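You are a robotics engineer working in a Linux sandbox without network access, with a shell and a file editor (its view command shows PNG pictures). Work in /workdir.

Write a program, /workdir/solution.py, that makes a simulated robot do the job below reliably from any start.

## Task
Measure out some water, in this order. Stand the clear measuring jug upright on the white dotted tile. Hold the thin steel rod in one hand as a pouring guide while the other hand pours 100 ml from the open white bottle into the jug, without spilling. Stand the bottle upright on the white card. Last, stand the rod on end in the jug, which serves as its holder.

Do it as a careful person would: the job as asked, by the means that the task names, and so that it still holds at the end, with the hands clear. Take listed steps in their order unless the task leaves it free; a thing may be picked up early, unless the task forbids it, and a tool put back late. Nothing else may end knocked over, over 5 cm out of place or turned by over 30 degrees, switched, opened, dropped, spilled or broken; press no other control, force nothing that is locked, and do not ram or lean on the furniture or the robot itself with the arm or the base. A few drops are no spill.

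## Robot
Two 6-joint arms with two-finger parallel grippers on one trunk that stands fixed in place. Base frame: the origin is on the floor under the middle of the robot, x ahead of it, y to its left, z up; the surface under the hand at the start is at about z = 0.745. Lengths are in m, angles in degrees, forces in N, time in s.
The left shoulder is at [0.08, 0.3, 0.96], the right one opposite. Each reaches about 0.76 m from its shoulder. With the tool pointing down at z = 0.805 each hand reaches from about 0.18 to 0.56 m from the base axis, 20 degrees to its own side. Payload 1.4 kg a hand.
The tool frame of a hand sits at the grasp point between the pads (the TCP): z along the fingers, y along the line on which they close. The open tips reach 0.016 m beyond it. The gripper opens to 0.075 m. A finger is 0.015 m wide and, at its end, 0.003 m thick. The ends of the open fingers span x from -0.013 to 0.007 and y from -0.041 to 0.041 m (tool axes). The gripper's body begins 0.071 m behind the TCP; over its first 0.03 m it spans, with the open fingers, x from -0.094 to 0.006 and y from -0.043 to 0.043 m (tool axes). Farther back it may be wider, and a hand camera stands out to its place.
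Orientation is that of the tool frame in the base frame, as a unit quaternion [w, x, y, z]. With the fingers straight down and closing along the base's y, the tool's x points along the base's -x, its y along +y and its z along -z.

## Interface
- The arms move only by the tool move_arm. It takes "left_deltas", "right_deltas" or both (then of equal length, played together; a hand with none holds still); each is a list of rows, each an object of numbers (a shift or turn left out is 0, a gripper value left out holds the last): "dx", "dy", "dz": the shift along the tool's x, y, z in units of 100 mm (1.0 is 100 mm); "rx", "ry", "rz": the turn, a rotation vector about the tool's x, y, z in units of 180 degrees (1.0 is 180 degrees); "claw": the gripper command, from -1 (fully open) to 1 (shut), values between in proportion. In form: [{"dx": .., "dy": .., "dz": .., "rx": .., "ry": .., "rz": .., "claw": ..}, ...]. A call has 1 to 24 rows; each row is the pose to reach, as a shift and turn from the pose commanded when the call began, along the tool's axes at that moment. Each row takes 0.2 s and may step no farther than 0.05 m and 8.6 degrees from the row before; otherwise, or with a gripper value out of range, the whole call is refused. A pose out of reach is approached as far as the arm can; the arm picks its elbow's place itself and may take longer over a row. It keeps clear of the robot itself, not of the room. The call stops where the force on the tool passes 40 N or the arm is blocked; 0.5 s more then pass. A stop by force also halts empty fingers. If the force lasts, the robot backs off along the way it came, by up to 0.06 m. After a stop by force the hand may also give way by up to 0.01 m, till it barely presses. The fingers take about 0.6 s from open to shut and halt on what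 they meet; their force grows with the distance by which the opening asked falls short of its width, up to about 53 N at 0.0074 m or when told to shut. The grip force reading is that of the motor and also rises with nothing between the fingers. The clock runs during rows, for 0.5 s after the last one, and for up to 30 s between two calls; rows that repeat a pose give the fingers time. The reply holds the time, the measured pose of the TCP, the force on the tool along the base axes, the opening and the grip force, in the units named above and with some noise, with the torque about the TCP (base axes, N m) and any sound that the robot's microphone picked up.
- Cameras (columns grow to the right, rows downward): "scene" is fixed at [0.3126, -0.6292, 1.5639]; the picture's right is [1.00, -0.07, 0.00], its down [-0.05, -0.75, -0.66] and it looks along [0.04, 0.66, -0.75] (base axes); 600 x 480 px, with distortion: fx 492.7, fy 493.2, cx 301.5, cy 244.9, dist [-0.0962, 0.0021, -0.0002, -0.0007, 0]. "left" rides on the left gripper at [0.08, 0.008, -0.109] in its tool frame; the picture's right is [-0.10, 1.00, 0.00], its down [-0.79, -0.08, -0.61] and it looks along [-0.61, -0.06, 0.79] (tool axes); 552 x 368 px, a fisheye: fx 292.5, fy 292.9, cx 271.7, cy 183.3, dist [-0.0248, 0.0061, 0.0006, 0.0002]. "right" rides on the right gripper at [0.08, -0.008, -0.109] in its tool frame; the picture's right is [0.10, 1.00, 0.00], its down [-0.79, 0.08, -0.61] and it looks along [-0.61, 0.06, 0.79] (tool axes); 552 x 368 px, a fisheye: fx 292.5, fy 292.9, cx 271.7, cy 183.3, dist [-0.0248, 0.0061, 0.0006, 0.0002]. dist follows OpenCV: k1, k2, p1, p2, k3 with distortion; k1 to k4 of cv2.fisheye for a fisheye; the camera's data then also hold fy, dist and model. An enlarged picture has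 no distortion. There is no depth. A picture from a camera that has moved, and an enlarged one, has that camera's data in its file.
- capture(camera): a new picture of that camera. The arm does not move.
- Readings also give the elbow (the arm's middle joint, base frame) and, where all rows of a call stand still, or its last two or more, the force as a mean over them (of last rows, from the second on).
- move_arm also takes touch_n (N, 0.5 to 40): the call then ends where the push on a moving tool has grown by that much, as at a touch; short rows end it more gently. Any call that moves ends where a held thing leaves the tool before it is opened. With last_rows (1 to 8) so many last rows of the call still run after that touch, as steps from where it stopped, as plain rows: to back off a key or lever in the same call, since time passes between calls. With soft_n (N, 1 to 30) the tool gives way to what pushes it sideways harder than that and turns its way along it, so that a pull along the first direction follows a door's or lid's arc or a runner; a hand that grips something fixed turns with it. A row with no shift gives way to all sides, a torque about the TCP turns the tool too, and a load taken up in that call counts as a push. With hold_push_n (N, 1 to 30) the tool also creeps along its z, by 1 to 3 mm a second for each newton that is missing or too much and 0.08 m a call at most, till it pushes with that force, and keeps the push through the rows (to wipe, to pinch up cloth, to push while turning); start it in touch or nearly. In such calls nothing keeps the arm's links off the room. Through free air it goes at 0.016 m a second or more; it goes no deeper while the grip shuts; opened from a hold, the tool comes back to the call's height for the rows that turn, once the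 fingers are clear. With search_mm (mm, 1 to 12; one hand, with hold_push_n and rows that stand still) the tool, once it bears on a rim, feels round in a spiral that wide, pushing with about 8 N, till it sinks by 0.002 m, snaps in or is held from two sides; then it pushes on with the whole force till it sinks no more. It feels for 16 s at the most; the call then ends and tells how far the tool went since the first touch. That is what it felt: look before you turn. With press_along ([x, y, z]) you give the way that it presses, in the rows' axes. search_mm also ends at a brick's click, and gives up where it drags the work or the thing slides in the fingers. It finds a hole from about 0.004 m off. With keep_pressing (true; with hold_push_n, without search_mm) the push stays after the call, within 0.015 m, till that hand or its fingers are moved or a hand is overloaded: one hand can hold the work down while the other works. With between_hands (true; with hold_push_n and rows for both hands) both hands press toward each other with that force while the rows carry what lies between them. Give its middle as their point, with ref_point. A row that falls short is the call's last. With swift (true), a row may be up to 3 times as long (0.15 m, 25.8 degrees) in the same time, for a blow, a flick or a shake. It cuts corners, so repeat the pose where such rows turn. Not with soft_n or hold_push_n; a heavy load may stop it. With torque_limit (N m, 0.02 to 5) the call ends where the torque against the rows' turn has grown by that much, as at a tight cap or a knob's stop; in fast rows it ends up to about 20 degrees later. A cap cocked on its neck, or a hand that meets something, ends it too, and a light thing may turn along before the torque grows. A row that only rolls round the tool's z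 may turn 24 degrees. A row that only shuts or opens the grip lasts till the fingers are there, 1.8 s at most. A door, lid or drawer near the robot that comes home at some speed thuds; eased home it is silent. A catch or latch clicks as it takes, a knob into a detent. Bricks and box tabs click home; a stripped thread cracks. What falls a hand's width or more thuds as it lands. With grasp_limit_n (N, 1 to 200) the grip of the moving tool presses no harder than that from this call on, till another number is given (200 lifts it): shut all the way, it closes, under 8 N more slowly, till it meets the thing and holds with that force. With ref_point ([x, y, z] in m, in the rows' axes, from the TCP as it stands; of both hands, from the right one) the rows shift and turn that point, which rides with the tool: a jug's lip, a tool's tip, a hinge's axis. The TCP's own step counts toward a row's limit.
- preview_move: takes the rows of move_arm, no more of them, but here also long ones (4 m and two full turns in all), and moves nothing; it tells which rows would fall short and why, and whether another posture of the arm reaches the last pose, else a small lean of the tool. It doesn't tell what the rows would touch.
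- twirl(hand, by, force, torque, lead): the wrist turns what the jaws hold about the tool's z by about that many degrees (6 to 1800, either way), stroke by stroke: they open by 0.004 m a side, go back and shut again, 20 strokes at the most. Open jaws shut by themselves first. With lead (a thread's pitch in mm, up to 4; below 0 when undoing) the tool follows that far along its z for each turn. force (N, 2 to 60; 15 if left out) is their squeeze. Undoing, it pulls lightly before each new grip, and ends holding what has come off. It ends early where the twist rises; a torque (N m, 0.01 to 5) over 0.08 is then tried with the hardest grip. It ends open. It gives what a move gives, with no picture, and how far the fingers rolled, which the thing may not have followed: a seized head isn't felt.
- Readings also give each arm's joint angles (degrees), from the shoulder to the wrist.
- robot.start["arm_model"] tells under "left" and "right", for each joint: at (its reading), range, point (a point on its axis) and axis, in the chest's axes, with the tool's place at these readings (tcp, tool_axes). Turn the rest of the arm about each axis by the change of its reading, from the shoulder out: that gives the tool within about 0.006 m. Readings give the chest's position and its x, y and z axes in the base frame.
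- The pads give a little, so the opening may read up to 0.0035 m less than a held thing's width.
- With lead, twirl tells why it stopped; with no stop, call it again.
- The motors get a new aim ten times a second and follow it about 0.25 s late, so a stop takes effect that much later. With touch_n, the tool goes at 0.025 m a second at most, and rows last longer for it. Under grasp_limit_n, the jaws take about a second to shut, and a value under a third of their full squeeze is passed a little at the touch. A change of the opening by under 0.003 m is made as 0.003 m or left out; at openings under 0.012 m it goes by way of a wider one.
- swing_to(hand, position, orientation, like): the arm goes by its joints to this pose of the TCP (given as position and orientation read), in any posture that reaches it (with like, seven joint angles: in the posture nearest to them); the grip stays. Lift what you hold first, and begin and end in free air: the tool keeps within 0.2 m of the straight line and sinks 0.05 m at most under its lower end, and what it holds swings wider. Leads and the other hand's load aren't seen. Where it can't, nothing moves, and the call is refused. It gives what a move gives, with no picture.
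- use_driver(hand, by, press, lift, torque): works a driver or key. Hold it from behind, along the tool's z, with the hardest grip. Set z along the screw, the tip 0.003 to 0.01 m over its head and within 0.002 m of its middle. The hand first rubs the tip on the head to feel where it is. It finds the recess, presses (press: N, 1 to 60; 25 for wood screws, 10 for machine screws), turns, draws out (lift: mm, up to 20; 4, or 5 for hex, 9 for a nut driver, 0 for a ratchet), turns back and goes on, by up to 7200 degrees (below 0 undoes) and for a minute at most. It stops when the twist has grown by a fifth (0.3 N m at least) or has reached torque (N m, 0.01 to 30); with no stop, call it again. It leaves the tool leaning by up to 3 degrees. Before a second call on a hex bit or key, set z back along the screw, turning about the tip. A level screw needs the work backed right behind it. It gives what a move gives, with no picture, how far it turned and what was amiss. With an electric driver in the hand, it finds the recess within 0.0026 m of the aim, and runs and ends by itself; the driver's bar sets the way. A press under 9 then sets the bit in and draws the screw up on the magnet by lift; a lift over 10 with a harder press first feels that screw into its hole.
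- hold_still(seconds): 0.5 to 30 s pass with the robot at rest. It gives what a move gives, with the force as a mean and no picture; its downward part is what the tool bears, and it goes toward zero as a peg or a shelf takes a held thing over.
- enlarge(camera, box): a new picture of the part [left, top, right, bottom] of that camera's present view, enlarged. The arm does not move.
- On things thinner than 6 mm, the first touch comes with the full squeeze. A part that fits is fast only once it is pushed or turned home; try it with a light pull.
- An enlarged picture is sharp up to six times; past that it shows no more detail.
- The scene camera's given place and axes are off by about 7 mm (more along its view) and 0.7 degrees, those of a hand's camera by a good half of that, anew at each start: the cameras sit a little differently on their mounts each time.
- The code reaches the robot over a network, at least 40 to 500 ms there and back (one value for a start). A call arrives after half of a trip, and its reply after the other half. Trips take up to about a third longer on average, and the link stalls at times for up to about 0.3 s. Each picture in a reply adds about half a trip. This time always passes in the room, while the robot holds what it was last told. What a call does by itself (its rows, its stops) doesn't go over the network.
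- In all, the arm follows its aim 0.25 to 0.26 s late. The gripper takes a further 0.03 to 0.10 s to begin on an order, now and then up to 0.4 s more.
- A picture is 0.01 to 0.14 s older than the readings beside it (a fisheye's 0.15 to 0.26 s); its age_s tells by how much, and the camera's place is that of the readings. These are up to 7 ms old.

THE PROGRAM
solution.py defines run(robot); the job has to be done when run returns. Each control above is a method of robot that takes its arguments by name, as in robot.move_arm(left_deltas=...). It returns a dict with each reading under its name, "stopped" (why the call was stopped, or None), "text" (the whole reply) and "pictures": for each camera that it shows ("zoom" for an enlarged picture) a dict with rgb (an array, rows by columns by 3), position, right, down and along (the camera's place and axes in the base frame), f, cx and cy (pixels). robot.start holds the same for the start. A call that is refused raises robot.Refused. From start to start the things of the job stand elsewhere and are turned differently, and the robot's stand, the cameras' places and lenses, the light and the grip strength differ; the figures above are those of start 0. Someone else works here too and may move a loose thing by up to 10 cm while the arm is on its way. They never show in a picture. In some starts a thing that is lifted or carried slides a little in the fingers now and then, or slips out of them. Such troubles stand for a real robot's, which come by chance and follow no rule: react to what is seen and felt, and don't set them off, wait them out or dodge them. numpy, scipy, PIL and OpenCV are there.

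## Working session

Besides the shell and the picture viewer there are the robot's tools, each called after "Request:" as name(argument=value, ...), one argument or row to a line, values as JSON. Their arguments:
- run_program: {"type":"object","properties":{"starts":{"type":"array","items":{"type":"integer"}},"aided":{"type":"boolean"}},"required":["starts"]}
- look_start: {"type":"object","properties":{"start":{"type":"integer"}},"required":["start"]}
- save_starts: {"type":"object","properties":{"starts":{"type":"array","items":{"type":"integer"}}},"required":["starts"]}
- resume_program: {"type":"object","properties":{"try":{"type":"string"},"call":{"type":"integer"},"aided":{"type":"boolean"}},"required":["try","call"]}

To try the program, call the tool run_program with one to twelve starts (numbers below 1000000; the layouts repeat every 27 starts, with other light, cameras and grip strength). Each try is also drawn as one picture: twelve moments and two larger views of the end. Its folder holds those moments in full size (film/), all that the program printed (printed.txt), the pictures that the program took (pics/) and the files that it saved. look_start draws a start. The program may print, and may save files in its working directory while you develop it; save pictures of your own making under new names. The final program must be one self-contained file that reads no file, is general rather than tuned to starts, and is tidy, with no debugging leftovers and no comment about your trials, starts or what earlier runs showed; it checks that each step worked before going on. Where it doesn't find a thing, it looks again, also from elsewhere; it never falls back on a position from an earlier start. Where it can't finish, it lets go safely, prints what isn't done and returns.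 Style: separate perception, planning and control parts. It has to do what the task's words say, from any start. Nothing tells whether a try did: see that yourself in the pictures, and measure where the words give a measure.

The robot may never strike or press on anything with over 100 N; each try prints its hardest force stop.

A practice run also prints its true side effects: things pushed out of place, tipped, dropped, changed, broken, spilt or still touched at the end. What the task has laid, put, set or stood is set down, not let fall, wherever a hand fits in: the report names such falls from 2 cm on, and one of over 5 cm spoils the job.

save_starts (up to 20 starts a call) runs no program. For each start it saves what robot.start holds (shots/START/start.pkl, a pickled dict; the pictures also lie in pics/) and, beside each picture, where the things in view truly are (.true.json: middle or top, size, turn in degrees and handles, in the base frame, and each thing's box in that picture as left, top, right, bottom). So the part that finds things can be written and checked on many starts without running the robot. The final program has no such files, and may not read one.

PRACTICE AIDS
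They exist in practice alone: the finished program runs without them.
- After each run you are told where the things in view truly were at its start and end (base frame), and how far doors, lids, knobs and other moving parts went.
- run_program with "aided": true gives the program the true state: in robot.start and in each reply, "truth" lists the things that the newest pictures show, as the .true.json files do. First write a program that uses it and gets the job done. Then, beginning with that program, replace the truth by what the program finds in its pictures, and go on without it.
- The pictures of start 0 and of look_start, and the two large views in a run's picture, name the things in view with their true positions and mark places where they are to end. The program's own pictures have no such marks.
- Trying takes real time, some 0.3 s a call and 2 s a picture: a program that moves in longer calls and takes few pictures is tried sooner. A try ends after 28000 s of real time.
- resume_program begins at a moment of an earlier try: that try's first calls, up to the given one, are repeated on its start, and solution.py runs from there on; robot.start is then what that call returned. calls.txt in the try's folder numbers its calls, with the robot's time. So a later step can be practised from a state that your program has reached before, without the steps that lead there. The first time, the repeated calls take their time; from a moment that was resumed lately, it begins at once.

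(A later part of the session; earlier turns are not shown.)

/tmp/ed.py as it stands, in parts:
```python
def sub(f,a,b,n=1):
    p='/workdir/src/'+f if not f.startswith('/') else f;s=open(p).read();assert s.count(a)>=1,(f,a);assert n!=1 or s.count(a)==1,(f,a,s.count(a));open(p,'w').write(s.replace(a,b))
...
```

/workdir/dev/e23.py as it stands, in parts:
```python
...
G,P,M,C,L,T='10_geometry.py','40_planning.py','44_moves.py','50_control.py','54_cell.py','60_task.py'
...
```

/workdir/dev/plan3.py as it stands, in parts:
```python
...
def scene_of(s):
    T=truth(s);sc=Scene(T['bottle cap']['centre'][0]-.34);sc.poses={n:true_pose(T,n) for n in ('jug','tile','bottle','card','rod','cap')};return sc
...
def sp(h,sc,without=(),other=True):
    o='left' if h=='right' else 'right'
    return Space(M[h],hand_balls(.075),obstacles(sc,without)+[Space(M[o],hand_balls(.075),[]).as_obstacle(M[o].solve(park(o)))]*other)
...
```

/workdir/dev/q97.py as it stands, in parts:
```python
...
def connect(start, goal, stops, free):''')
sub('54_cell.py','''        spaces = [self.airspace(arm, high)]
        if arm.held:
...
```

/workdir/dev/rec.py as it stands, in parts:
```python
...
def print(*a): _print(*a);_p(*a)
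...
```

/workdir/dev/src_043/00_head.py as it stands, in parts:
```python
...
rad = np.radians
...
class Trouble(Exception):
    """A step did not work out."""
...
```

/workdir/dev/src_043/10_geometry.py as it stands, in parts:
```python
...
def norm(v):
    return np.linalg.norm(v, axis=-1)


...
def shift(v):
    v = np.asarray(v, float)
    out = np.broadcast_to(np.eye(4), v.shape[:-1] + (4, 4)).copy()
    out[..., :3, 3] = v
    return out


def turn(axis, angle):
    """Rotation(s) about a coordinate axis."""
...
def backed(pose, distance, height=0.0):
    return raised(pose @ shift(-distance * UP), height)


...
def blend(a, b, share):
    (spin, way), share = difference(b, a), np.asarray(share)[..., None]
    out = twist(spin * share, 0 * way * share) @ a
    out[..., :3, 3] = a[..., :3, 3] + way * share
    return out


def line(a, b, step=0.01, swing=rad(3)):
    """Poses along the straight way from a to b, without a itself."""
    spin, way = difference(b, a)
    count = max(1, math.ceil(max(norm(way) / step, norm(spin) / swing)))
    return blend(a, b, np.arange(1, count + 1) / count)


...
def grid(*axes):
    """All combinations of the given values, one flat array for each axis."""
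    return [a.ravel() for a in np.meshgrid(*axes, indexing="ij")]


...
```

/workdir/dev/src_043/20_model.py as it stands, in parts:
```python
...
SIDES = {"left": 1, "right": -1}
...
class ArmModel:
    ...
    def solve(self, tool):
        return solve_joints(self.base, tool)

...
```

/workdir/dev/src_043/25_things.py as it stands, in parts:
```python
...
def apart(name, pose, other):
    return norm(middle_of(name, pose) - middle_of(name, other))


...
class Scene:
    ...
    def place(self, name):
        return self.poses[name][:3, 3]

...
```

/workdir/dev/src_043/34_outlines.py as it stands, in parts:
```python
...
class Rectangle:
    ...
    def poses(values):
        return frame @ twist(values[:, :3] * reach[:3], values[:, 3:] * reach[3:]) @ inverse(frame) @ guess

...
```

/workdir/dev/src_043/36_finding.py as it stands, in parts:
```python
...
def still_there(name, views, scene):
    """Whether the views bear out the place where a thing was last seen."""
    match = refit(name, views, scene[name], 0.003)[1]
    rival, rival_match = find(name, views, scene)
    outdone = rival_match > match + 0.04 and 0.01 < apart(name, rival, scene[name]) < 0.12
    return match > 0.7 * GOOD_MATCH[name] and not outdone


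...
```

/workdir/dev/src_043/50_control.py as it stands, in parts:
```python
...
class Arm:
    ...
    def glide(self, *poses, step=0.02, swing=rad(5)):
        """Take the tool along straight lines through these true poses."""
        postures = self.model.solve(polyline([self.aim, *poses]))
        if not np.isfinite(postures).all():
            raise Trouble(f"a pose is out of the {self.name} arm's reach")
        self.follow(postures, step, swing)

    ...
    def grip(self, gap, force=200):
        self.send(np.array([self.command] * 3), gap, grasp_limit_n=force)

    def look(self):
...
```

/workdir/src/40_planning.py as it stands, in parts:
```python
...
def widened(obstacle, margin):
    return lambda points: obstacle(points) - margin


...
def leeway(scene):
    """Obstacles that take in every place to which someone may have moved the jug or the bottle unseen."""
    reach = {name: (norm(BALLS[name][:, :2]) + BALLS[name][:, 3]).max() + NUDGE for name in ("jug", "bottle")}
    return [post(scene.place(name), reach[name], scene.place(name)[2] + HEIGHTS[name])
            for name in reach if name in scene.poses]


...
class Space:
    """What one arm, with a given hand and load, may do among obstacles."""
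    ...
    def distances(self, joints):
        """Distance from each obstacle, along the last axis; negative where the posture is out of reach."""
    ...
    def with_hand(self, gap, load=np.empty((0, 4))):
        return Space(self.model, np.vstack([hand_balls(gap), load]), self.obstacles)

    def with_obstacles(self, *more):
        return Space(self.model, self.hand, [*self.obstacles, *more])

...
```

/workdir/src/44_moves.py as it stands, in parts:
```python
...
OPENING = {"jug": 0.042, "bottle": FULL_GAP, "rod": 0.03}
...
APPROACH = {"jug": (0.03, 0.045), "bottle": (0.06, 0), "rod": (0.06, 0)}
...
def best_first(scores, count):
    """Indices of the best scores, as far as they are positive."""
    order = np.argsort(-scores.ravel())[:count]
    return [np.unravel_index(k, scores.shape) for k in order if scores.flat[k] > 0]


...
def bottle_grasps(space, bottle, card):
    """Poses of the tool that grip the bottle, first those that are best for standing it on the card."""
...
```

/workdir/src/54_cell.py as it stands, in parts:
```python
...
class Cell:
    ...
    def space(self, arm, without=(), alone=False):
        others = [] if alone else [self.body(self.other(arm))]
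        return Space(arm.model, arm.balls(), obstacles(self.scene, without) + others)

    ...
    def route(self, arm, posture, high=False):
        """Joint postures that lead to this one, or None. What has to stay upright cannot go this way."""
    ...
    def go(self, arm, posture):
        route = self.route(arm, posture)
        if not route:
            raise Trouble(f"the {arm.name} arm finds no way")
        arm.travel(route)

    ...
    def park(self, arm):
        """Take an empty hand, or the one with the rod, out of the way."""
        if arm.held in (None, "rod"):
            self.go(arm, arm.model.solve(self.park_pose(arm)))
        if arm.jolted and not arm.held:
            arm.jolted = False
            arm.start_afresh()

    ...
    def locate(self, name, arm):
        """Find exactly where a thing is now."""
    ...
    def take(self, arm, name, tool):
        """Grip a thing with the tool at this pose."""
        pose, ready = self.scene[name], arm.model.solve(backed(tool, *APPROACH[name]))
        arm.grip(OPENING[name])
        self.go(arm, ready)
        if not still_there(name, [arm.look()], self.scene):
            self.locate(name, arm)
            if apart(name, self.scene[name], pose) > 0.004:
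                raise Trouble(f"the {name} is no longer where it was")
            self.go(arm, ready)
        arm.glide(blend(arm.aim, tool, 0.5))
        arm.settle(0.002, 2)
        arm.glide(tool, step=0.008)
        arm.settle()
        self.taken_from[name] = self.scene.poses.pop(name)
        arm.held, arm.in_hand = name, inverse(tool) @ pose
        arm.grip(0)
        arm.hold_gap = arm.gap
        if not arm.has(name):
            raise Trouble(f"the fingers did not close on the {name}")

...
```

```bash
cd /workdir; cat src/44_moves.py; cat dev/plan4.py | head -60
```

```text
# ======================================================================================
# Planning: the moves of the job
# ======================================================================================

CARRY = 0.028  # things are carried this far above what they stand on
LIFT = {"jug": CARRY + TILE_TOP - BENCH, "bottle": CARRY, "rod": CARRY}
OPENING = {"jug": 0.042, "bottle": FULL_GAP, "rod": 0.03}
WIDTH = {"jug": 0.011, "bottle": 2 * BOTTLE_RADIUS, "rod": 2 * ROD_RADIUS}
LEAST_WIDTH = {"jug": 0.001, "bottle": 0.063, "rod": 0.006}  # a pinch on the jug's curved wall narrows as it slides
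# The open hand comes from, and goes back to, so far behind and above its grasp.
APPROACH = {"jug": (0.03, 0.045), "bottle": (0.06, 0), "rod": (0.06, 0)}
# The hand that guides has the rod nearly in line with its fingers; the bend lets it reach farther with the rod upright.
ROD_BEND = rad(15)
ROD_IN_LINE = shift(PAD_DEPTH * UP) @ turn(Y, math.pi + ROD_BEND) @ shift(-ROD_PINCH * UP)
ROD_ENTRY = 0.05  # the rod goes this far along its axis to come to the bottle's lip
ROD_RELEASE = 0.022  # the opening that lets go of it inside the jug
# Grasps of the bottle, the handiest first: pitch, height, roll.
BOTTLE_GRASPS = ((25, 0.08, 0), (20, 0.085, 0), (15, 0.09, 0), (30, 0.08, 0),
                 (25, 0.085, 180), (35, 0.08, 180), (38, 0.072, 0))
POUR_TILTS = rad([0, 25, 45, 68, 80, 92, 103])


def best_first(scores, count):
    """Indices of the best scores, as far as they are positive."""
    order = np.argsort(-scores.ravel())[:count]
    return [np.unravel_index(k, scores.shape) for k in order if scores.flat[k] > 0]


def liking(room, wish, ample=0.025):
    """Score that is positive where there is any room, and weighs more room against other wishes."""
    return np.where(room > 0.002, 1 + np.minimum(room, ample) / ample + 0.1 * wish, 0)


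def loaded(space, name, in_hand):
    return space.with_hand(WIDTH[name], placed(in_hand, BALLS[name]))


def plan_jug_grasp(space, jug, target):
    """Score and pose (in the jug's frame) of the best pinch on the rim that can take the jug to the target."""
    angle, side, pitch = grid(rad(np.r_[-150:-44:15, 45:151:15]), (-1, 1), rad([22, 30, 37, 45, 60, 75, 90]))
    # The fingers go as deep as the hand's body allows. If they come in flat, they overlap the wall behind the TCP.
    depth = np.interp(pitch, rad([22, 37, 45, 75]), [0.015, 0.028, 0.028, 0.02])
    ahead = np.interp(pitch, rad([37, 60]), [0.016, 0])
    grasps = (turn(Z, angle) @ shift([JUG_RIM, 0, JUG_HEIGHT]) @ turn(Y, JUG_TAPER) @ shift(np.outer(-depth, UP))
              @ tool_pose(np.outer(side * ahead, [0, 1, 0]), side * math.pi / 2, pitch))
    opened, lifted = space.with_hand(OPENING["jug"]), raised(jug, LIFT["jug"]) @ grasps
    room = np.minimum(opened.room_to_approach(jug @ grasps, *APPROACH["jug"]), opened.room(lifted))
    last_resort = (pitch < rad(25)) | (np.abs(angle) > rad(140))
    scores = liking(room, pitch - np.abs(np.cos(angle))) * np.where(last_resort, 0.1, 1)
    found = []
    for detours, count in ((False, len(scores)), (True, 20)):
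        for index in best_first(scores, count):
            plan = plan_set_down(space, "jug", inverse(grasps[index]), lifted[index], target, detours)
            if plan:
                found.append((plan[0] + scores[index], grasps[index]))
                if detours or len(found) == 30:
                    break
        if any(score > 2.7 for score, _ in found):
            break
    return max(found, key=lambda entry: entry[0], default=None)


def handle_in_way(yaw, margin=0.0):
    """Whether the handle of a jug turned like this is on the side from which the bottle has to pour."""
    return np.cos(yaw + rad(52)) > math.cos(rad(28) + margin)


def resting_poses(space, name, in_hand, start, target):
    """Scores and poses of the tool, best first, for standing a held thing on the target."""
    yaws = rad(np.arange(-180, 180, 7.5))
    tools = shift(target) @ turn(Z, yaws) @ inverse(in_hand)
    room = np.minimum(space.with_hand(OPENING[name]).room_to_approach(tools, *APPROACH[name]),
                      loaded(space, name, in_hand).room(raised(tools, CARRY)))
    # The jug's handle is to point away from where the bottle will pour.
    wish = np.minimum(3 * np.cos(yaws - rad(90)), 0.5) if name == "jug" else 0
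    last_resort = (name == "jug") & handle_in_way(yaws, rad(15))
    scores = liking(room, wish - norm(difference(tools, start)[0]), 0.02) * np.where(last_resort, 0.1, 1)
    return [(scores[index], tools[index]) for index in best_first(scores, 10)[::2]]


def plan_set_down(space, name, in_hand, start, target, detours=True):
    """Score, final pose of the tool and the way to above it, for standing a held thing on the target; or None."""
    carrying, choices = loaded(space, name, in_hand), resting_poses(space, name, in_hand, start, target)
    for roundabout in sorted({False, detours}):
        for score, tool in choices:
            way = carrying.level_way(start, raised(tool, CARRY), roundabout)
            if way:
                return score - 0.4 * roundabout, tool, way
    return None


def rod_pinch(rods, pitch, roll, along=ROD_PINCH):
    """Tool that pinches the rod, pitched towards its foot, with the fingers closing level."""
    azimuth = np.arctan2(-rods[..., 1, 2], -rods[..., 0, 2])
    return backed(tool_pose(rods[..., :3, 3] + along * rods[..., :3, 2], azimuth, pitch, roll), PAD_DEPTH)


def rod_raising(rods, pitch, roll, count):
    """Poses of the tool that swing a loosely pinched rod into line with the fingers.

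    The rod's foot stays on the bench while its other end is lifted and the hand then tips over.
    """
    rise, slope = rad(42) + ROD_BEND * np.array([roll == 0, roll != 0])
    stage = np.linspace(0, 2, count)
    rises = np.interp(stage, [0, 1, 2], [0, rad(42), rise])
    pitches = np.interp(stage, [0, 1, 2], [pitch, math.pi / 2, slope])
    lifted = rods[..., None, :, :] @ shift([ROD_FOOT, 0, 0]) @ turn(Y, -rises) @ shift([-ROD_FOOT, 0, 0])
    return rod_pinch(lifted, pitches, roll)


def room_to_pinch(space, tools):
    """The room for pinching the lying rod, for which the fingertips go down to the bench."""
    above = space.with_hand(OPENING["rod"]).room_to_approach(raised(tools, 0.014), *APPROACH["rod"])
    return np.minimum(above, 0.2 * space.model.slack(space.model.solve(tools)))


def room_to_raise(space, rods, pitch, roll):
    tools = rod_raising(rods, pitch, roll, 7)
    after = np.concatenate([tools[..., 1:, :, :], raised(tools[..., -1:, :, :], CARRY)], -3)
    return np.minimum(room_to_pinch(space, tools[..., 0, :, :]), space.with_hand(WIDTH["rod"]).room(after).min(-1))


ROD_GRASPS = list(zip(*grid(rad([90, 78, 102]), (0, math.pi))))


def plan_rod_raising(space, rod):
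    """Poses of the tool from the pinch to the raised rod, or None if there is no room for that where it lies."""
    scores = np.array([liking(room_to_raise(space, rod, pitch, roll) - 0.003, -8 * abs(pitch - math.pi / 2), 0.008)
                       for pitch, roll in ROD_GRASPS])
    return rod_raising(rod, *ROD_GRASPS[scores.argmax()], 25) if scores.max() > 0 else None


def plan_rod_shift(space, scene):
    """Pinch on the rod, and the way to a place on the bench where there is room to raise it; or None."""
    rod = scene["rod"]
    x, y, yaw = grid(scene.bench_edge + np.arange(0.08, 0.32, 0.04), np.arange(0.05, 0.42, 0.04),
                     rad(np.arange(0, 360, 20)))
    places = lying_rod(np.c_[x, y], yaw)
    room = np.maximum(*(room_to_raise(space, places, math.pi / 2, roll) for roll in (0, math.pi)))
    ends = places[:, None] @ np.array([(0, 0, 0, 1), (0, 0, ROD_LENGTH, 1)])[:, :, None]
    room = np.where(ends[:, :, 0, 0].min(1) > scene.bench_edge + 0.05, room, 0)
    grasps = list(zip(*grid(rad([90, 78, 102, 66, 114]), (0, math.pi), (0.07, 0.04, 0.1, ROD_PINCH))))
    rooms = np.array([room_to_pinch(space, rod_pinch(rod, *grasp)) for grasp in grasps])
    for (choice,) in best_first(liking(rooms, -np.arange(len(grasps)) / 10, 0.012), 10):
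        pinch, tools = rod_pinch(rod, *grasps[choice]), rod_pinch(places, *grasps[choice])
        carrying = loaded(space, "rod", inverse(pinch) @ rod)
        spin, way = difference(tools, pinch)
        fits = np.min([room, room_to_pinch(space, tools), carrying.room(raised(tools, 0.012))], 0)
        for index in best_first(liking(fits - 0.006, -norm(spin) - 8 * norm(way), 0.004), 10):
            way = carrying.level_way(raised(pinch, CARRY), raised(tools[index], CARRY))
            if way:
                return pinch, tools[index], way
    return None


def plan_rod_rest(space, jug, in_hand):
    """Poses of the tool with the rod over the jug, and standing inside it, about to lean on the wall; or None."""
    carrying, opened = loaded(space, "rod", in_hand), space.with_hand(ROD_RELEASE)
    bearing, gap, spin = grid(rad(np.arange(0, 360, 10)), (0.01, 0.014, 0.02), rad(np.arange(0, 360, 15)))
    for margin, lean in zip(*grid((0.006, 0.003), rad([11, 15, 19, 23, 26, 29]))):
        out = JUG_RIM - ROD_RADIUS - gap - (JUG_HEIGHT - JUG_FLOOR) * np.tan(lean)
        rods = leaning_rod(jug[:3, 3] + out[:, None] * heading(bearing), bearing, lean)
        tools = rods @ turn(Z, spin) @ inverse(in_hand)
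        room = np.minimum(opened.room_to_approach(tools, *APPROACH["rod"]), carrying.room(raised(tools, CARRY)))
        for (index,) in best_first((room >= margin) * (1 + room - 2 * gap), 30):
            for more, inward in zip(*grid(rad([0, 10, 20, 30]), (0.08, 0.04, 0))):
                mouth = jug[:3, 3] + (JUG_HEIGHT + 0.012) * UP + (out[index] - inward * more) * heading(bearing[index])
                entry = leaning_rod(mouth, bearing[index], lean + more) @ turn(Z, spin[index]) @ inverse(in_hand)
                way_in = line(entry, raised(tools[index], CARRY))
                if carrying.room(entry) > 2 * margin and carrying.room(way_in).min() > margin - 0.001:
                    return entry, tools[index]
    return None


@dataclass
class Pour:
    """How the bottle is tipped over the jug."""
    mouth: np.ndarray  # the middle of the jug's mouth
    bearing: float  # the way in which the bottle points
    back: float  # how far its lip stays short of the middle

    def bottle(self, tilt):
        """The bottle's pose at this tilt; upright, it stands off beside the jug."""
        rise = np.interp(tilt, rad([0, 40, 68]), [0.01, 0.025, 0])
        clear = (self.height + rise) * np.sin(tilt) - (BOTTLE_RADIUS - BOTTLE_LIP + 0.012)
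        back = np.maximum(JUG_RIM - clear / np.maximum(np.cos(tilt), 1e-3), self.back)
        return (shift(self.mouth) @ turn(Z, self.bearing) @ shift(np.stack([-back, 0 * back, self.height + rise], -1))
                @ turn(Y, tilt) @ shift([-BOTTLE_LIP, 0, -BOTTLE_HEIGHT]))

    @property
    def height(self):
        return (BOTTLE_RADIUS - BOTTLE_LIP + 0.012 + (JUG_RIM - self.back) * math.cos(rad(68))) / math.sin(rad(68))

    @property
    def lip(self):
        return self.mouth + self.height * UP - self.back * heading(self.bearing)


def pours(space, jug, in_hand):
    """Ways of pouring, best first: score, the pour, and the bottle's pose in the hand turned about its axis to suit."""
    carrying, found = loaded(space, "bottle", in_hand), []
    across = math.atan2(*inverse(in_hand)[1::-1, 2])
    spins = rad(np.arange(-90, 91, 7.5))
    turned = in_hand @ turn(Z, across - spins + math.pi / 2)
    for bearing, back in zip(*grid(rad(np.arange(40, 171, 10)), (-0.012, 0.003, 0.018))):
        pour = Pour(jug[:3, 3] + JUG_HEIGHT * UP, bearing, back)
        room = carrying.room(pour.bottle(POUR_TILTS)[:, None] @ inverse(turned))
        scores = liking(room.min(0), -np.abs(spins - rad(20)), 0.012)
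        found += [(scores[index], pour, turned[index]) for index in best_first(scores, 2)]
    return sorted(found, key=lambda entry: -entry[0])


def dots_in_sight(model, tools, dots, blockers):
    """How many of the tile's dots the hand's camera sees from these poses of the tool."""
    cameras = tools @ model.mount
    local = (dots - cameras[:, None, :3, 3]) @ cameras[:, :3, :3]
    in_picture = (np.abs(np.arctan2(local[..., :2], local[..., 2:])) < rad([46, 32])).all(-1)
    return (in_picture & in_sight(cameras[:, :3, 3], dots, blockers)).sum(-1)


def guide_pose(pour, slant, veer, spin, below):
    """The rod just before the lip, with so much of it below, slanting so that the water falls onto it."""
    frame = shift(pour.lip + (ROD_RADIUS + 0.003) / np.cos(slant)[..., None] * heading(pour.bearing))
    return frame @ turn(Z, pour.bearing + veer) @ turn(Y, slant) @ turn(Z, spin) @ shift(np.outer(-below, UP))


def room_as_read(guiding, guides, pouring, postures):
    """Room between the arms where their readings put them, which is what the robot goes by in keeping them apart."""
    other = [np.c_[arm_balls(frames, hand_balls(WIDTH["bottle"]))] for frames in pouring.read_frames(postures)]
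    centres, radii = arm_balls(guiding.read_frames(guiding.solve(guides)), hand_balls(WIDTH["rod"]))
    return (cluster(np.vstack(other))(centres) - radii).min(-1)


def plan_guide(space, pouring, pour, bottle_in_hand, rod_in_hand, dots):
    """Score and pose of the hand that holds the rod to the bottle's lip and sees the dots under the jug."""
    slant, veer, spin, below = grid(rad([18, 26, 34, 42]), rad([-36, -18, 0, 18, 36]),
                                    rad(np.arange(0, 360, 15)), (0.084, 0.096))
    rods = guide_pose(pour, slant, veer, spin, below)
    tools = rods @ inverse(rod_in_hand)
    postures = pouring.model.solve(pour.bottle(POUR_TILTS) @ inverse(bottle_in_hand))
    others = [pouring.as_obstacle(joints) for joints in postures]
    room = loaded(space, "rod", rod_in_hand).room_to_approach(tools, ROD_ENTRY)
    good = np.flatnonzero(room > 0.002)
    if len(good):
        room[good] = np.min([room[good], space.with_hand(WIDTH["rod"]).with_obstacles(*others).room(tools[good]),
                             room_as_read(space.model, tools[good], pouring.model, postures)], 0)
    found = []
    for index in best_first(liking(room, -8 * slant - np.abs(veer), 0.007), 40):
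        blockers = [others[3], others[-1], cluster(placed(rods[index], ROD_BALLS)),
                    cluster(placed(tools[index], hand_balls(WIDTH["rod"])[len(PALM_BALLS):]))]
        seen = dots_in_sight(space.model, tools[index][None], dots, blockers)[0]
        sight = (tools[index] @ space.model.mount)[:3, 3] - dots.mean(0)
        oblique = min(norm(sight[:2]) / sight[2], 0.29)  # water displaces the dots more when they are seen from aside
        if seen >= 14:
            merit = seen / 5 + 14 * oblique - 8 * slant[index] - abs(veer[index])
            found.append((liking(room[index], merit, 0.007), tools[index]))
    return max(found, key=lambda entry: entry[0], default=None)


def guided_pours(guiding, pouring, jug, bottle_in_hand, rod_in_hand, dots):
    """Plans, best first: the pour, the bottle's pose in the hand turned to suit it, and the guiding hand's pose."""
    plans = []
    for score, pour, turned in pours(pouring, jug, bottle_in_hand)[:40]:
        guide = plan_guide(guiding, loaded(pouring, "bottle", turned), pour, turned, rod_in_hand, dots)
        if guide:
            plans.append((score + guide[0], pour, turned, guide[1]))
        if len(plans) >= 8:
            break
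    return [plan[1:] for plan in sorted(plans, key=lambda plan: -plan[0])]


def bottle_grasps(space, bottle, card):
    """Poses of the tool that grip the bottle, first those that are best for standing it on the card."""
    yaws, plans = rad(np.arange(-180, 180, 5)), []
    for rank, (pitch, height, roll) in enumerate(BOTTLE_GRASPS):
        grasp = tool_pose(height * UP, 0, rad(pitch), rad(roll))
        tools = shift(bottle[:3, 3]) @ turn(Z, yaws) @ grasp
        room = space.with_hand(FULL_GAP).room_to_approach(tools, *APPROACH["bottle"])
        joints = np.nan_to_num(space.model.solve(tools))
        scores = liking(room, -np.abs(joints[:, 4]) - 0.7 * rank, 0.015)
        if scores.max() > 0:
            tool = tools[scores.argmax()]
            rests = resting_poses(space, "bottle", inverse(grasp), tool, card)
            plans.append((scores.max() + (rests[0][0] if rests else -1), tool))
    return [tool for _, tool in sorted(plans, key=lambda plan: -plan[0])]


def bottle_holds(tilts):
    """Millilitres that the bottle can hold at these tilts."""
    heights = np.arange(0.003, BOTTLE_HEIGHT, 0.002)
    radii = np.interp(heights, [0.126, 0.163], [BOTTLE_RADIUS - 0.001, BOTTLE_LIP - 0.001])
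    level = ((BOTTLE_HEIGHT - heights) / np.tan(np.asarray(tilts))[..., None] - BOTTLE_LIP + 0.001) / radii
    level = np.clip(level, -1, 1)
    return 1e6 * 0.002 * (radii ** 2 * (np.arccos(-level) + level * np.sqrt(1 - level ** 2))).sum(-1)


def tilt_to_pour(tilt, millilitres):
    """The tilt at which a bottle that is brim-full at this tilt has lost so much.

    Past the tilt of the greatest loss per degree, that loss is kept: the bottle may have swung back in the grip.
    """
    tilts = np.linspace(rad(30), POUR_TILTS[-1], 200)
    lost = np.r_[0, np.cumsum(np.maximum.accumulate(-np.diff(bottle_holds(tilts))))]
    return float(np.interp(np.interp(tilt, tilts, lost) + millilitres, lost, tilts))


from plan3 import *
def arm_ob(h,tool,gap,name=None,ih=None):
    s=Space(M[h],hand_balls(gap),[]);s=loaded(s,name,ih) if name else s
    return s.as_obstacle(M[h].solve(tool))
def whole(sc):
    t=time.time();out=[]
    J={h:plan_jug_grasp(sp(h,sc,['jug']),sc['jug'],sc.place('tile')) for h in SIDES}
    if not any(J.values()): return ['JUG FAIL']
    h=max(J,key=lambda h:J[h][0]+.3*(h=='left') if J[h] else 0);g=J[h][1];Q=plan_set_down(sp(h,sc,['jug']),'jug',inverse(g),raised(sc["jug"],LIFT["jug"])@g,sc.place('tile'))
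    if Q is None: return ['JUGWAY FAIL']
    sc.poses['jug']=Q[1]@inverse(g);out+=[h[0]]
    S=sp('left',sc,['rod']);R=plan_rod_raising(S,sc['rod'])
    if R is None:
        Q=plan_rod_shift(S,sc);out+=['shift', 'FAIL' if Q is None else f'{norm(difference(Q[0],Q[1])[1]):.2f}']
    del sc.poses['rod']
    S=sp('right',sc,['bottle']);Ts=bottle_grasps(S,sc['bottle'],sc.place('card'))
    if not Ts: return out+['GRASP FAIL']
    bp=sc.poses.pop('bottle');dots=apply(sc.dots(),TILE_DOTS);dots=dots[norm(dots-sc.place('jug'))<.04]
    best=None
    for k,T in enumerate(Ts):
        P=guided_pours(sp('left',sc,[],False),sp('right',sc,[],False),sc['jug'],inverse(T)@bp,ROD_IN_LINE,dots)
        if best is None or len(P)>len(best[1]): best=(T,P,k)
        if len(P)>=3: break
    T,P,k=best;out+=[f'grasp#{k} {np.degrees(math.asin(-T[2,2])):.0f} {"up" if T[2,0]>0 else "dn"} n{len(P)}']
    if not P: return out+['POUR FAIL']
    pour,b2,G=P[0];e=(G@M['left'].mount)[:3,3]-sc.place('jug');inc=np.degrees(math.atan2(norm(e[:2]),e[2]));rod=G@ROD_IN_LINE;out+=[f'bearing {np.degrees(pour.bearing):.0f} slant {np.degrees(tilt_of(rod)):.0f} inc {inc:.0f} room {loaded(sp("left",sc,[],False),"rod",ROD_IN_LINE).room(G[None])[0]:.3f}']
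    L=loaded(sp('left',sc,[],False),'rod',ROD_IN_LINE);out+=[f'entry {L.room(line(G,backed(G,ROD_ENTRY))).min():.3f}']
    S=loaded(sp('right',sc,[],False),'bottle',b2).with_obstacles(arm_ob('left',backed(G,ROD_ENTRY),.011,'rod',ROD_IN_LINE))
    up=pour.bottle(0.)@inverse(b2);w=S.level_way(raised(T,CARRY),up);out+=['way',len(w) if w else 'FAIL']
    Q=plan_set_down(S,'bottle',b2,up,sc.place('card'));out+=['card',f'{Q[0]:.1f} {len(Q[2])}' if Q else 'FAIL']
    sc.poses['bottle']=shift(sc.place('card'))
    Q=plan_rod_rest(sp('left',sc),sc['jug'],ROD_IN_LINE)
    if Q is None: out+=['rest FAIL']
    else:
        a,r=np.array(Q)@ROD_IN_LINE;top=apply(r,[0,0,.143]);out+=[f'rest lean {np.degrees(tilt_of(r)):.0f}/{np.degrees(tilt_of(a)):.0f} gap {JUG_RIM-ROD_RADIUS-norm((top-sc.place("jug"))[:2]):.3f}']
    return out+[f'{time.time()-t:.1f}s']
if __name__=='__main__':
  for s in (map(int,sys.argv[1:]) if len(sys.argv)>1 else range(27)): print(s,*whole(scene_of(s)),flush=True)
```

```bash
cd /workdir; grep -n "def still_there" -A22 src/36_finding.py; grep -n "def backed" -A8 src/10_geometry.py; grep -n "def raised" -A5 src/10_geometry.py; grep -n "def grid" -A5 src/10_geometry.py;  grep -n "def line" -A18 src/10_geometry.py; cat dev/plan3.py | head -30; ls runs | tail -30
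```

```text
192:def still_there(name, views, scene):
193-    """Whether the views bear out the place where a thing was last seen."""
194-    match = refit(name, views, scene[name], 0.003)[1]
195-    rival, rival_match = find(name, views, scene)
196-    outdone = rival_match > match + 0.04 and 0.01 < apart(name, rival, scene[name]) < 0.12
197-    return match > 0.7 * GOOD_MATCH[name] and not outdone
198-
199-
200-# How far a held thing may have turned and shifted about the pads; they close along y, and z is the thing's axis.
201-PLAY_IN_HAND = {"jug": [0.04, 0.08, 0.2, 0.004, 0.003, 0.008], "bottle": [0.02, 0.1, 0, 0.005, 0.002, 0.008],
202-                "rod": [0.03, 0.3, 0, 0.003, 0.002, 0.008]}
203-
204-
205-def find_in_hand(name, views, tool, guess):
206-    """Pose of a held thing in the tool frame, and how well it matches."""
207-    pose = tool @ guess
208-    frame = shift(apply(tool, PAD_DEPTH * UP))
209-    frame[:3, 2], frame[:3, 0] = pose[:3, 2], unit(np.cross(tool[:3, 1], pose[:3, 2]))
210-    frame[:3, 1] = np.cross(frame[:3, 2], frame[:3, 0])
211-    fits = [fit(SHAPES[name], views, pose @ shift(slide * UP), PLAY_IN_HAND[name], frame, 0.015)
212-            for slide in (0, 0, -0.008, -0.016, -0.026, 0.008)]
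213-    found, match = max(fits, key=lambda entry: entry[1] - 2 * apart(name, entry[0], pose))
214-    return inverse(tool) @ found, match
67:def backed(pose, distance, height=0.0):
68-    return raised(pose @ shift(-distance * UP), height)
69-
70-
71-def inverse(pose):
72-    return np.linalg.inv(pose)
73-
74-
75-def apply(pose, points):
63:def raised(pose, height):
64-    return shift(height * UP) @ pose
65-
66-
67-def backed(pose, distance, height=0.0):
68-    return raised(pose @ shift(-distance * UP), height)
102:def grid(*axes):
103-    """All combinations of the given values, one flat array for each axis."""
104-    return [a.ravel() for a in np.meshgrid(*axes, indexing="ij")]
105-
106-
107-def ring(centre, radius, count=24):
91:def line(a, b, step=0.01, swing=rad(3)):
92-    """Poses along the straight way from a to b, without a itself."""
93-    spin, way = difference(b, a)
94-    count = max(1, math.ceil(max(norm(way) / step, norm(spin) / swing)))
95-    return blend(a, b, np.arange(1, count + 1) / count)
96-
97-
98-def polyline(poses, step=0.01, swing=rad(3)):
99-    return np.concatenate([line(a, b, step, swing) for a, b in zip(poses, poses[1:])])
100-
101-
102-def grid(*axes):
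103-    """All combinations of the given values, one flat array for each axis."""
104-    return [a.ravel() for a in np.meshgrid(*axes, indexing="ij")]
105-
106-
107-def ring(centre, radius, count=24):
108-    return np.asarray(centre, float) + radius * heading(np.arange(count) * 2 * math.pi / count)
109-
from lib import *
from common import truth
import time
def scene_of(s):
    T=truth(s);sc=Scene(T['bottle cap']['centre'][0]-.34);sc.poses={n:true_pose(T,n) for n in ('jug','tile','bottle','card','rod','cap')};return sc
_v=load('007')
M={h:[x.model for x in _v if x.model.name==h][0] for h in SIDES}
for m in M.values(): m.set_errors(np.zeros(18))
def park(h): return tool_pose([.27,.33*SIDES[h],1.0],-rad(20)*SIDES[h],rad(78))
def sp(h,sc,without=(),other=True):
    o='left' if h=='right' else 'right'
    return Space(M[h],hand_balls(.075),obstacles(sc,without)+[Space(M[o],hand_balls(.075),[]).as_obstacle(M[o].solve(park(o)))]*other)
if __name__=='__main__':
  for s in range(27):
    sc=scene_of(s);t=time.time()
    J={h:plan_jug_grasp(sp(h,sc,['jug']),sc['jug'],sc.place('tile')) for h in SIDES};out=[f"{h[0]}{J[h][0] if J[h] else 0:.1f}" for h in SIDES]
    h=max(J,key=lambda h:J[h][0] if J[h] else 0);g=J[h][1];_,tool,way=plan_set_down(sp(h,sc,['jug']),'jug',inverse(g),raised(sc['jug'],CARRY)@g,sc.place('tile'))
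    sc.poses['jug']=tool@inverse(g);out+=[f"yaw{np.degrees(yaw_of(sc['jug'])):4.0f} n{len(way)} {time.time()-t:.1f}s"];t=time.time()
    S=sp('left',sc,['rod']);R=plan_rod_raising(S,sc['rod'])
    if R is None:
        Q=plan_rod_shift(S,sc);out+=['shift',None if Q is None else f"{norm(difference(Q[0],Q[1])[1]):.2f} {np.degrees(norm(difference(Q[0],Q[1])[0])):.0f}"]
    out+=[f'{time.time()-t:.1f}s'];t=time.time()
    del sc.poses['rod']
    b=inverse(tool_pose([0,0,.08],0,rad(25)));S=sp('right',sc,['bottle'],False);P=pours(S,sc['jug'],b);out+=[len(P),f'{time.time()-t:.1f}s'];t=time.time()
    rod=shift([0,0,PAD_DEPTH+ROD_PINCH])@turn(Y,math.pi);dots=apply(sc['tile']@shift(-TILE_MIDDLE),TILE_DOTS);dots=dots[norm(dots-sc.place('jug'))<.04]
    F=[]
    for score,pour,bh in P[::2]:
        G=plan_guide(sp('left',sc,['bottle'],False),loaded(S,'bottle',bh),pour,bh,rod,dots)
        if G: F.append((score+G[0],score,pour,G))
    if F:
039_start222
039_start231
039_start232
039_start235
040_start222
040_start224
040_start226
040_start228
040_start233
040_start235
040_start236
040_start238
041_start235
042_start235
043_start239
043_start240
043_start241
043_start242
043_start243
043_start244
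043_start245
043_start246
044_start247
044_start248
044_start249
044_start250
044_start251
044_start252
044_start253
044_start254
```

```bash
cd /workdir/runs; grep -H -i "no longer\|not where\|been moved" */printed.txt | cut -c1-170 | tail -40; ls 044_start251; cat 044_start251/printed.txt; cat 044_start252/printed.txt | head
```

```text
013_start3/printed.txt:    raise Trouble(f"the {name} is no longer where it was")
013_start3/printed.txt:<run_path>.Trouble: the jug is no longer where it was
014_start15/printed.txt:Trouble in pouring the water along the rod: the rod is not where it seemed to be.
014_start21/printed.txt:Trouble in standing the jug on the tile: the tile has been moved.
019_start29/printed.txt:Trouble in standing the jug on the tile: the jug is not where it seemed to be.
019_start30/printed.txt:Trouble in pouring the water along the rod: the jug has been moved.
019_start48/printed.txt:Trouble in standing the jug on the tile: the tile has been moved.
020_start41/printed.txt:Trouble in pouring the water along the rod: the rod is no longer where it was.
020_start48/printed.txt:Trouble in pouring the water along the rod: the rod is no longer where it was.
023_start59/printed.txt:Trouble in pouring the water along the rod: the rod is no longer where it was.
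024_start30/printed.txt:SWING TROUBLE the rod is not where it seemed to be
024_start30/printed.txt:SWING TROUBLE the rod is not where it seemed to be
024_start33/printed.txt:SWING TROUBLE the rod is no longer where it was
029_start162/printed.txt:Trouble in pouring the water along the rod: the rod is no longer where it was.
029_start189/printed.txt:Trouble in standing the jug on the tile: the jug is no longer where it was.
029_start201/printed.txt:Trouble in pouring the water along the rod: the rod is no longer where it was.
029_start204/printed.txt:weigh the jug is not where it seemed to be
029_start205/printed.txt:Trouble in standing the jug on the tile: the jug is no longer where it was.
029_start206/printed.txt:Trouble in standing the jug on the tile: the jug is no longer where it was.
030_start207/printed.txt:Trouble in pouring the water along the rod: the rod is not where it seemed to be.
030_start207/printed.txt:Trouble in pouring the water along the rod: the rod is not where it seemed to be.
030_start210/printed.txt:Trouble in pouring the water along the rod: the rod is no longer where it was.
030_start210/printed.txt:Trouble in pouring the water along the rod: the rod is no longer where it was.
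031_start215/printed.txt:Trouble in pouring the water along the rod: the rod is not where it seemed to be.
031_start215/printed.txt:Trouble in pouring the water along the rod: the rod is not where it seemed to be.
031_start215/printed.txt:Trouble in pouring the water along the rod: the rod is not where it seemed to be.
031_start220/printed.txt:Trouble in pouring the water along the rod: the rod is no longer where it was.
032_start223/printed.txt:Trouble in standing the jug on the tile: the tile has been moved.
032_start224/printed.txt:Trouble in standing the jug on the tile: the jug is not where it seemed to be.
037_start237/printed.txt:Trouble in pouring the water along the rod: the rod is no longer where it was.
039_start205/printed.txt:Trouble in standing the jug on the tile: the jug is no longer where it was.
044_start251/printed.txt:Trouble in standing the jug on the tile: the jug is not where it seemed to be.
044_start251/printed.txt:Trouble in standing the jug on the tile: the jug is not where it seemed to be.
044_start251/printed.txt:Trouble in standing the jug on the tile: the jug is not where it seemed to be.
044_start252/printed.txt:Trouble in standing the jug on the tile: the jug is not where it seemed to be.
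044_start252/printed.txt:Trouble in standing the jug on the tile: the jug is not where it seemed to be.
calls.txt
film
film.png
pics
printed.txt
solution.py
Trouble in standing the jug on the tile: the jug is not to be seen.
Trouble in standing the jug on the tile: the jug is not where it seemed to be.
Trouble in standing the jug on the tile: the jug is not to be seen.
Trouble in standing the jug on the tile: the jug is not to be seen.
Trouble in standing the jug on the tile: the jug is not to be seen.
Trouble in standing the jug on the tile: the jug is not where it seemed to be.
Trouble in standing the jug on the tile: the jug is not to be seen.
Trouble in standing the jug on the tile: the jug is not where it seemed to be.
Not done: standing the jug on the tile.
Not done: pouring the water along the rod.
Not done: standing the bottle on the card.
Not done: standing the rod in the jug.
The jug holds about 0 ml.
Trouble in standing the jug on the tile: the jug is not to be seen.
Trouble in standing the jug on the tile: the jug is not to be seen.
Trouble in standing the jug on the tile: the jug is not to be seen.
Trouble in standing the jug on the tile: the jug is not to be seen.
Trouble in standing the jug on the tile: the jug is not to be seen.
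Trouble in standing the jug on the tile: the jug is not where it seemed to be.
Trouble in standing the jug on the tile: the jug is not to be seen.
Trouble in standing the jug on the tile: the jug is not where it seemed to be.
Not done: standing the jug on the tile.
Not done: pouring the water along the rod.
```

```bash
cd /workdir/dev; export OMP_NUM_THREADS=1 OPENBLAS_NUM_THREADS=1; cat > e93.py <<'EOF'
from ed import sub
sub('44_moves.py','''def plan_jug_grasp(space, jug, target):''','''def waiting_pose(space, scene, ready):
    """A pose a straight way short of this one, where the hand is clear of what may have been moved unseen."""
    back, rise = grid(np.arange(0, 0.09, 0.02), np.arange(-0.03, 0.15, 0.01))
    tools = backed(ready, back[:, None], rise[:, None])
    room = space.with_obstacles(*(widened(obstacle, 0.01) for obstacle in leeway(scene))).room(tools)
    for (index,) in best_first(1 + np.minimum(room, 0.02) - 0.02 * np.hypot(back, rise), 20):
        if space.room(line(ready, tools[index])).min() > min(space.room(ready), 0.01) - 0.002:
            return tools[index]
    return ready


def plan_jug_grasp(space, jug, target):''')
sub('54_cell.py','''        pose, ready = self.scene[name], arm.model.solve(backed(tool, *APPROACH[name]))
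        arm.grip(OPENING[name])
        self.go(arm, ready)
        if not still_there(name, [arm.look()], self.scene):
            self.locate(name, arm)
            if apart(name, self.scene[name], pose) > 0.004:
                raise Trouble(f"the {name} is no longer where it was")
            self.go(arm, ready)
        arm.glide(blend(arm.aim, tool, 0.5))
''','''        pose, ready = self.scene[name], backed(tool, *APPROACH[name])
        arm.grip(OPENING[name])
        waiting = arm.model.solve(ready if name == "rod" else waiting_pose(self.space(arm), self.scene, ready))
        self.go(arm, waiting)
        if not still_there(name, [arm.look()], self.scene):
            self.locate(name, arm)
            if apart(name, self.scene[name], pose) > 0.004:
                raise Trouble(f"the {name} is no longer where it was")
            self.go(arm, waiting)
        arm.glide(ready, blend(ready, tool, 0.5))
''')
EOF
python e93.py; cat lib.py | head -20; cat > q100.py <<'EOF'
from plan4 import *
for s in range(27):
    sc=scene_of(s)
    J={h:plan_jug_grasp(sp(h,sc,['jug']),sc['jug'],sc.place('tile')) for h in SIDES}
    h=max(J,key=lambda h:J[h][0]+.3*(h=='left') if J[h] else 0);tool=sc['jug']@J[h][1]
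    out=[]
    def rep(h,name,tool):
        S=sp(h,sc).with_hand(OPENING[name]);W=Space(M[h],S.hand,leeway(sc));r0=backed(tool,*APPROACH[name])
        t=time.time();w=waiting_pose(S,sc,r0);t=time.time()-t
        R=None
        for care,m in ((leeway(sc),.035),(leeway(sc),.02),([],.035),([],.02),([],.008)):
            R=S.with_obstacles(*care).route(M[h].solve(park(h)),M[h].solve(w),m)
            if R: break
        d=(w-r0)[:3,3]
        return f'{name} {h[0]} off {norm(d[:2])*1e3:3.0f},{d[2]*1e3:4.0f} lee {W.distances(M[h].solve(w))[2:].min()*1e3:4.0f} room {S.room(w)*1e3:3.0f} r0 {S.room(r0)*1e3:3.0f} route {len(R) if R else None} {bool(care)} {m} {t:.2f}s'
    out+=[rep(h,'jug',tool)]
    sc.poses['jug']=shift(sc.place('tile'))@turn(Z,rad(90));del sc.poses['rod']
    T=bottle_grasps(sp('right',sc,['bottle']),sc['bottle'],sc.place('card'))[0]
    out+=[rep('right','bottle',T)]
    print(s,' | '.join(out),flush=True)
EOF
time python q100.py
```

```text
import glob,pickle,sys,os
for _f in sorted(glob.glob('/workdir/src/[0-6]*.py')): exec(compile(open(_f).read(),_f,'exec'))
from common import tile as montage
np.set_printoptions(precision=4,suppress=True,linewidth=170)
def load(run,final=True):
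    d=glob.glob(f'/workdir/runs/{run}*')[0] if not run.startswith('/') else run
    L=pickle.load(open(d+'/views.pkl','rb'));last={r['hand']:r['errors'] for r in L};out=[]
    for r in L:
        m=ArmModel(r['hand'],r['mount']);m.set_errors(last[r['hand']] if final else r['errors'])
        p=dict(r['picture']);p['rgb']=cv2.imdecode(p['png'],1);v=View(p,m,r['gap']);v.tag=r['tag'];v.truth=r['truth'];v.call=r['call'];v.index=len(out);out.append(v)
    return out
def bgr(v,mask=False):
    im=v.rgb[:,:,::-1].copy()
    if mask:
        cv2.drawContours(im,cv2.findContours(v.free,1,1)[0],-1,(255,0,255),1)
    cv2.putText(im,str(v.index),(4,14),0,.5,(0,255,255));return im
def dots(im,v,pts,col=(0,0,255),s=1):
    for u in v.project(np.reshape(pts,(-1,3))):
        if np.isfinite(u).all() and np.abs(u).max()<5000: cv2.circle(im,tuple(((u+.5)*s*16-8).astype(int)),8,col,-1,cv2.LINE_AA,4)
    return im
0 jug l off   0,   0 lee  -43 room  15 r0  15 route 8 False 0.02 0.04s | bottle r off  54, 125 lee   31 room  69 r0  13 route 3 True 0.035 0.01s
1 jug l off  35,  20 lee   18 room  12 r0  18 route 2 True 0.035 0.02s | bottle r off  54, 125 lee   31 room  55 r0  13 route 2 True 0.035 0.01s
2 jug l off  52,  -0 lee    3 room  10 r0   8 route 2 False 0.035 0.01s | bottle r off  54, 125 lee   31 room  47 r0  13 route 3 True 0.035 0.01s
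3 jug l off  35,  40 lee   38 room  36 r0  19 route 5 True 0.035 0.01s | bottle r off  54, 125 lee   31 room  57 r0  13 route 2 True 0.035 0.01s
4 jug l off  16,  62 lee   36 room  27 r0  28 route 4 True 0.035 0.01s | bottle r off  18,  -2 lee  -67 room  11 r0  13 route 2 True 0.035 0.01s
5 jug r off  69,  20 lee   29 room  21 r0  15 route 3 True 0.035 0.01s | bottle r off  54, 125 lee   31 room  67 r0  13 route 2 True 0.035 0.01s
6 jug l off  48,  26 lee   41 room  24 r0  25 route 3 True 0.035 0.01s | bottle r off  54, 125 lee   31 room  48 r0  13 route 2 True 0.035 0.01s
7 jug l off  52,  -0 lee    3 room  10 r0   8 route 2 False 0.02 0.02s | bottle r off  36, 147 lee   38 room  61 r0  13 route 3 True 0.035 0.01s
8 jug l off  69,  30 lee   37 room  35 r0   5 route 2 True 0.035 0.01s | bottle r off  54, 125 lee   31 room  80 r0  13 route 2 True 0.035 0.01s
9 jug r off  52,  30 lee   30 room  23 r0  31 route 1 True 0.035 0.01s | bottle r off  54, 125 lee   31 room  44 r0  13 route 3 True 0.035 0.01s
10 jug l off  69,  10 lee   22 room  11 r0  11 route 2 True 0.035 0.01s | bottle r off  54, 125 lee   31 room  62 r0  13 route 2 True 0.035 0.01s
11 jug l off  69,  10 lee   22 room  13 r0  15 route 3 True 0.02 0.01s | bottle r off  54, 125 lee   31 room  46 r0  13 route 2 True 0.035 0.01s
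12 jug l off  52,  -0 lee    3 room  10 r0   7 route 5 False 0.035 0.02s | bottle r off  18,  -2 lee  -67 room  10 r0  13 route 2 True 0.035 0.01s
13 jug l off  69,  20 lee   29 room  21 r0  31 route 2 True 0.035 0.01s | bottle r off  54, 125 lee   31 room  60 r0  13 route 2 True 0.035 0.01s
14 jug l off  17,  -0 lee   -2 room   4 r0   5 route 5 False 0.02 0.02s | bottle r off  36, 127 lee   33 room  61 r0  13 route 2 True 0.035 0.01s
15 jug l off  69,  60 lee   17 room  13 r0  23 route 3 True 0.035 0.01s | bottle r off  54, 125 lee   31 room  50 r0  13 route 2 True 0.035 0.01s
16 jug r off   0,   0 lee   36 room  27 r0  27 route 2 True 0.035 0.00s | bottle r off  18,  -2 lee  -67 room  10 r0  13 route 2 True 0.035 0.01s
17 jug l off  69,  10 lee   22 room  15 r0  12 route 3 True 0.035 0.01s | bottle r off  18, 128 lee   35 room  64 r0  13 route 2 True 0.035 0.01s
18 jug l off  52,  -0 lee    3 room  14 r0  10 route 2 False 0.035 0.02s | bottle r off  54, 125 lee   31 room  64 r0  13 route 2 True 0.035 0.01s
19 jug l off  52,  -0 lee    3 room  11 r0   8 route 3 True 0.035 0.02s | bottle r off  18, 128 lee   35 room  64 r0  13 route 3 True 0.035 0.01s
20 jug l off  69,  10 lee   22 room  20 r0  16 route 4 True 0.035 0.01s | bottle r off  18, 128 lee   35 room  36 r0  13 route 3 True 0.035 0.01s
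21 jug l off  52,  -0 lee    3 room  11 r0  11 route 2 True 0.035 0.02s | bottle r off  54, 125 lee   31 room  83 r0  13 route 2 True 0.035 0.01s
22 jug l off  35,  20 lee   18 room  13 r0  21 route 4 True 0.035 0.01s | bottle r off  18, 128 lee   35 room  40 r0  13 route 3 True 0.035 0.01s
23 jug l off  69,  20 lee   29 room  18 r0  18 route 3 True 0.035 0.01s | bottle r off  54, 135 lee   32 room  79 r0  13 route 2 True 0.035 0.01s
24 jug l off  69,  80 lee   35 room  20 r0  23 route 3 True 0.035 0.01s | bottle r off  54, 125 lee   31 room  70 r0  13 route 2 True 0.035 0.01s
25 jug l off  69,  20 lee   29 room  18 r0  17 route 5 True 0.035 0.01s | bottle r off  36, 127 lee   33 room  31 r0  13 route 4 True 0.035 0.01s
26 jug l off  69,  10 lee   22 room  19 r0  15 route 2 True 0.035 0.01s | bottle r off  54, 125 lee   31 room  60 r0  13 route 2 True 0.035 0.01s
real	0m37.908s
user	0m37.764s
sys	0m0.116s
```

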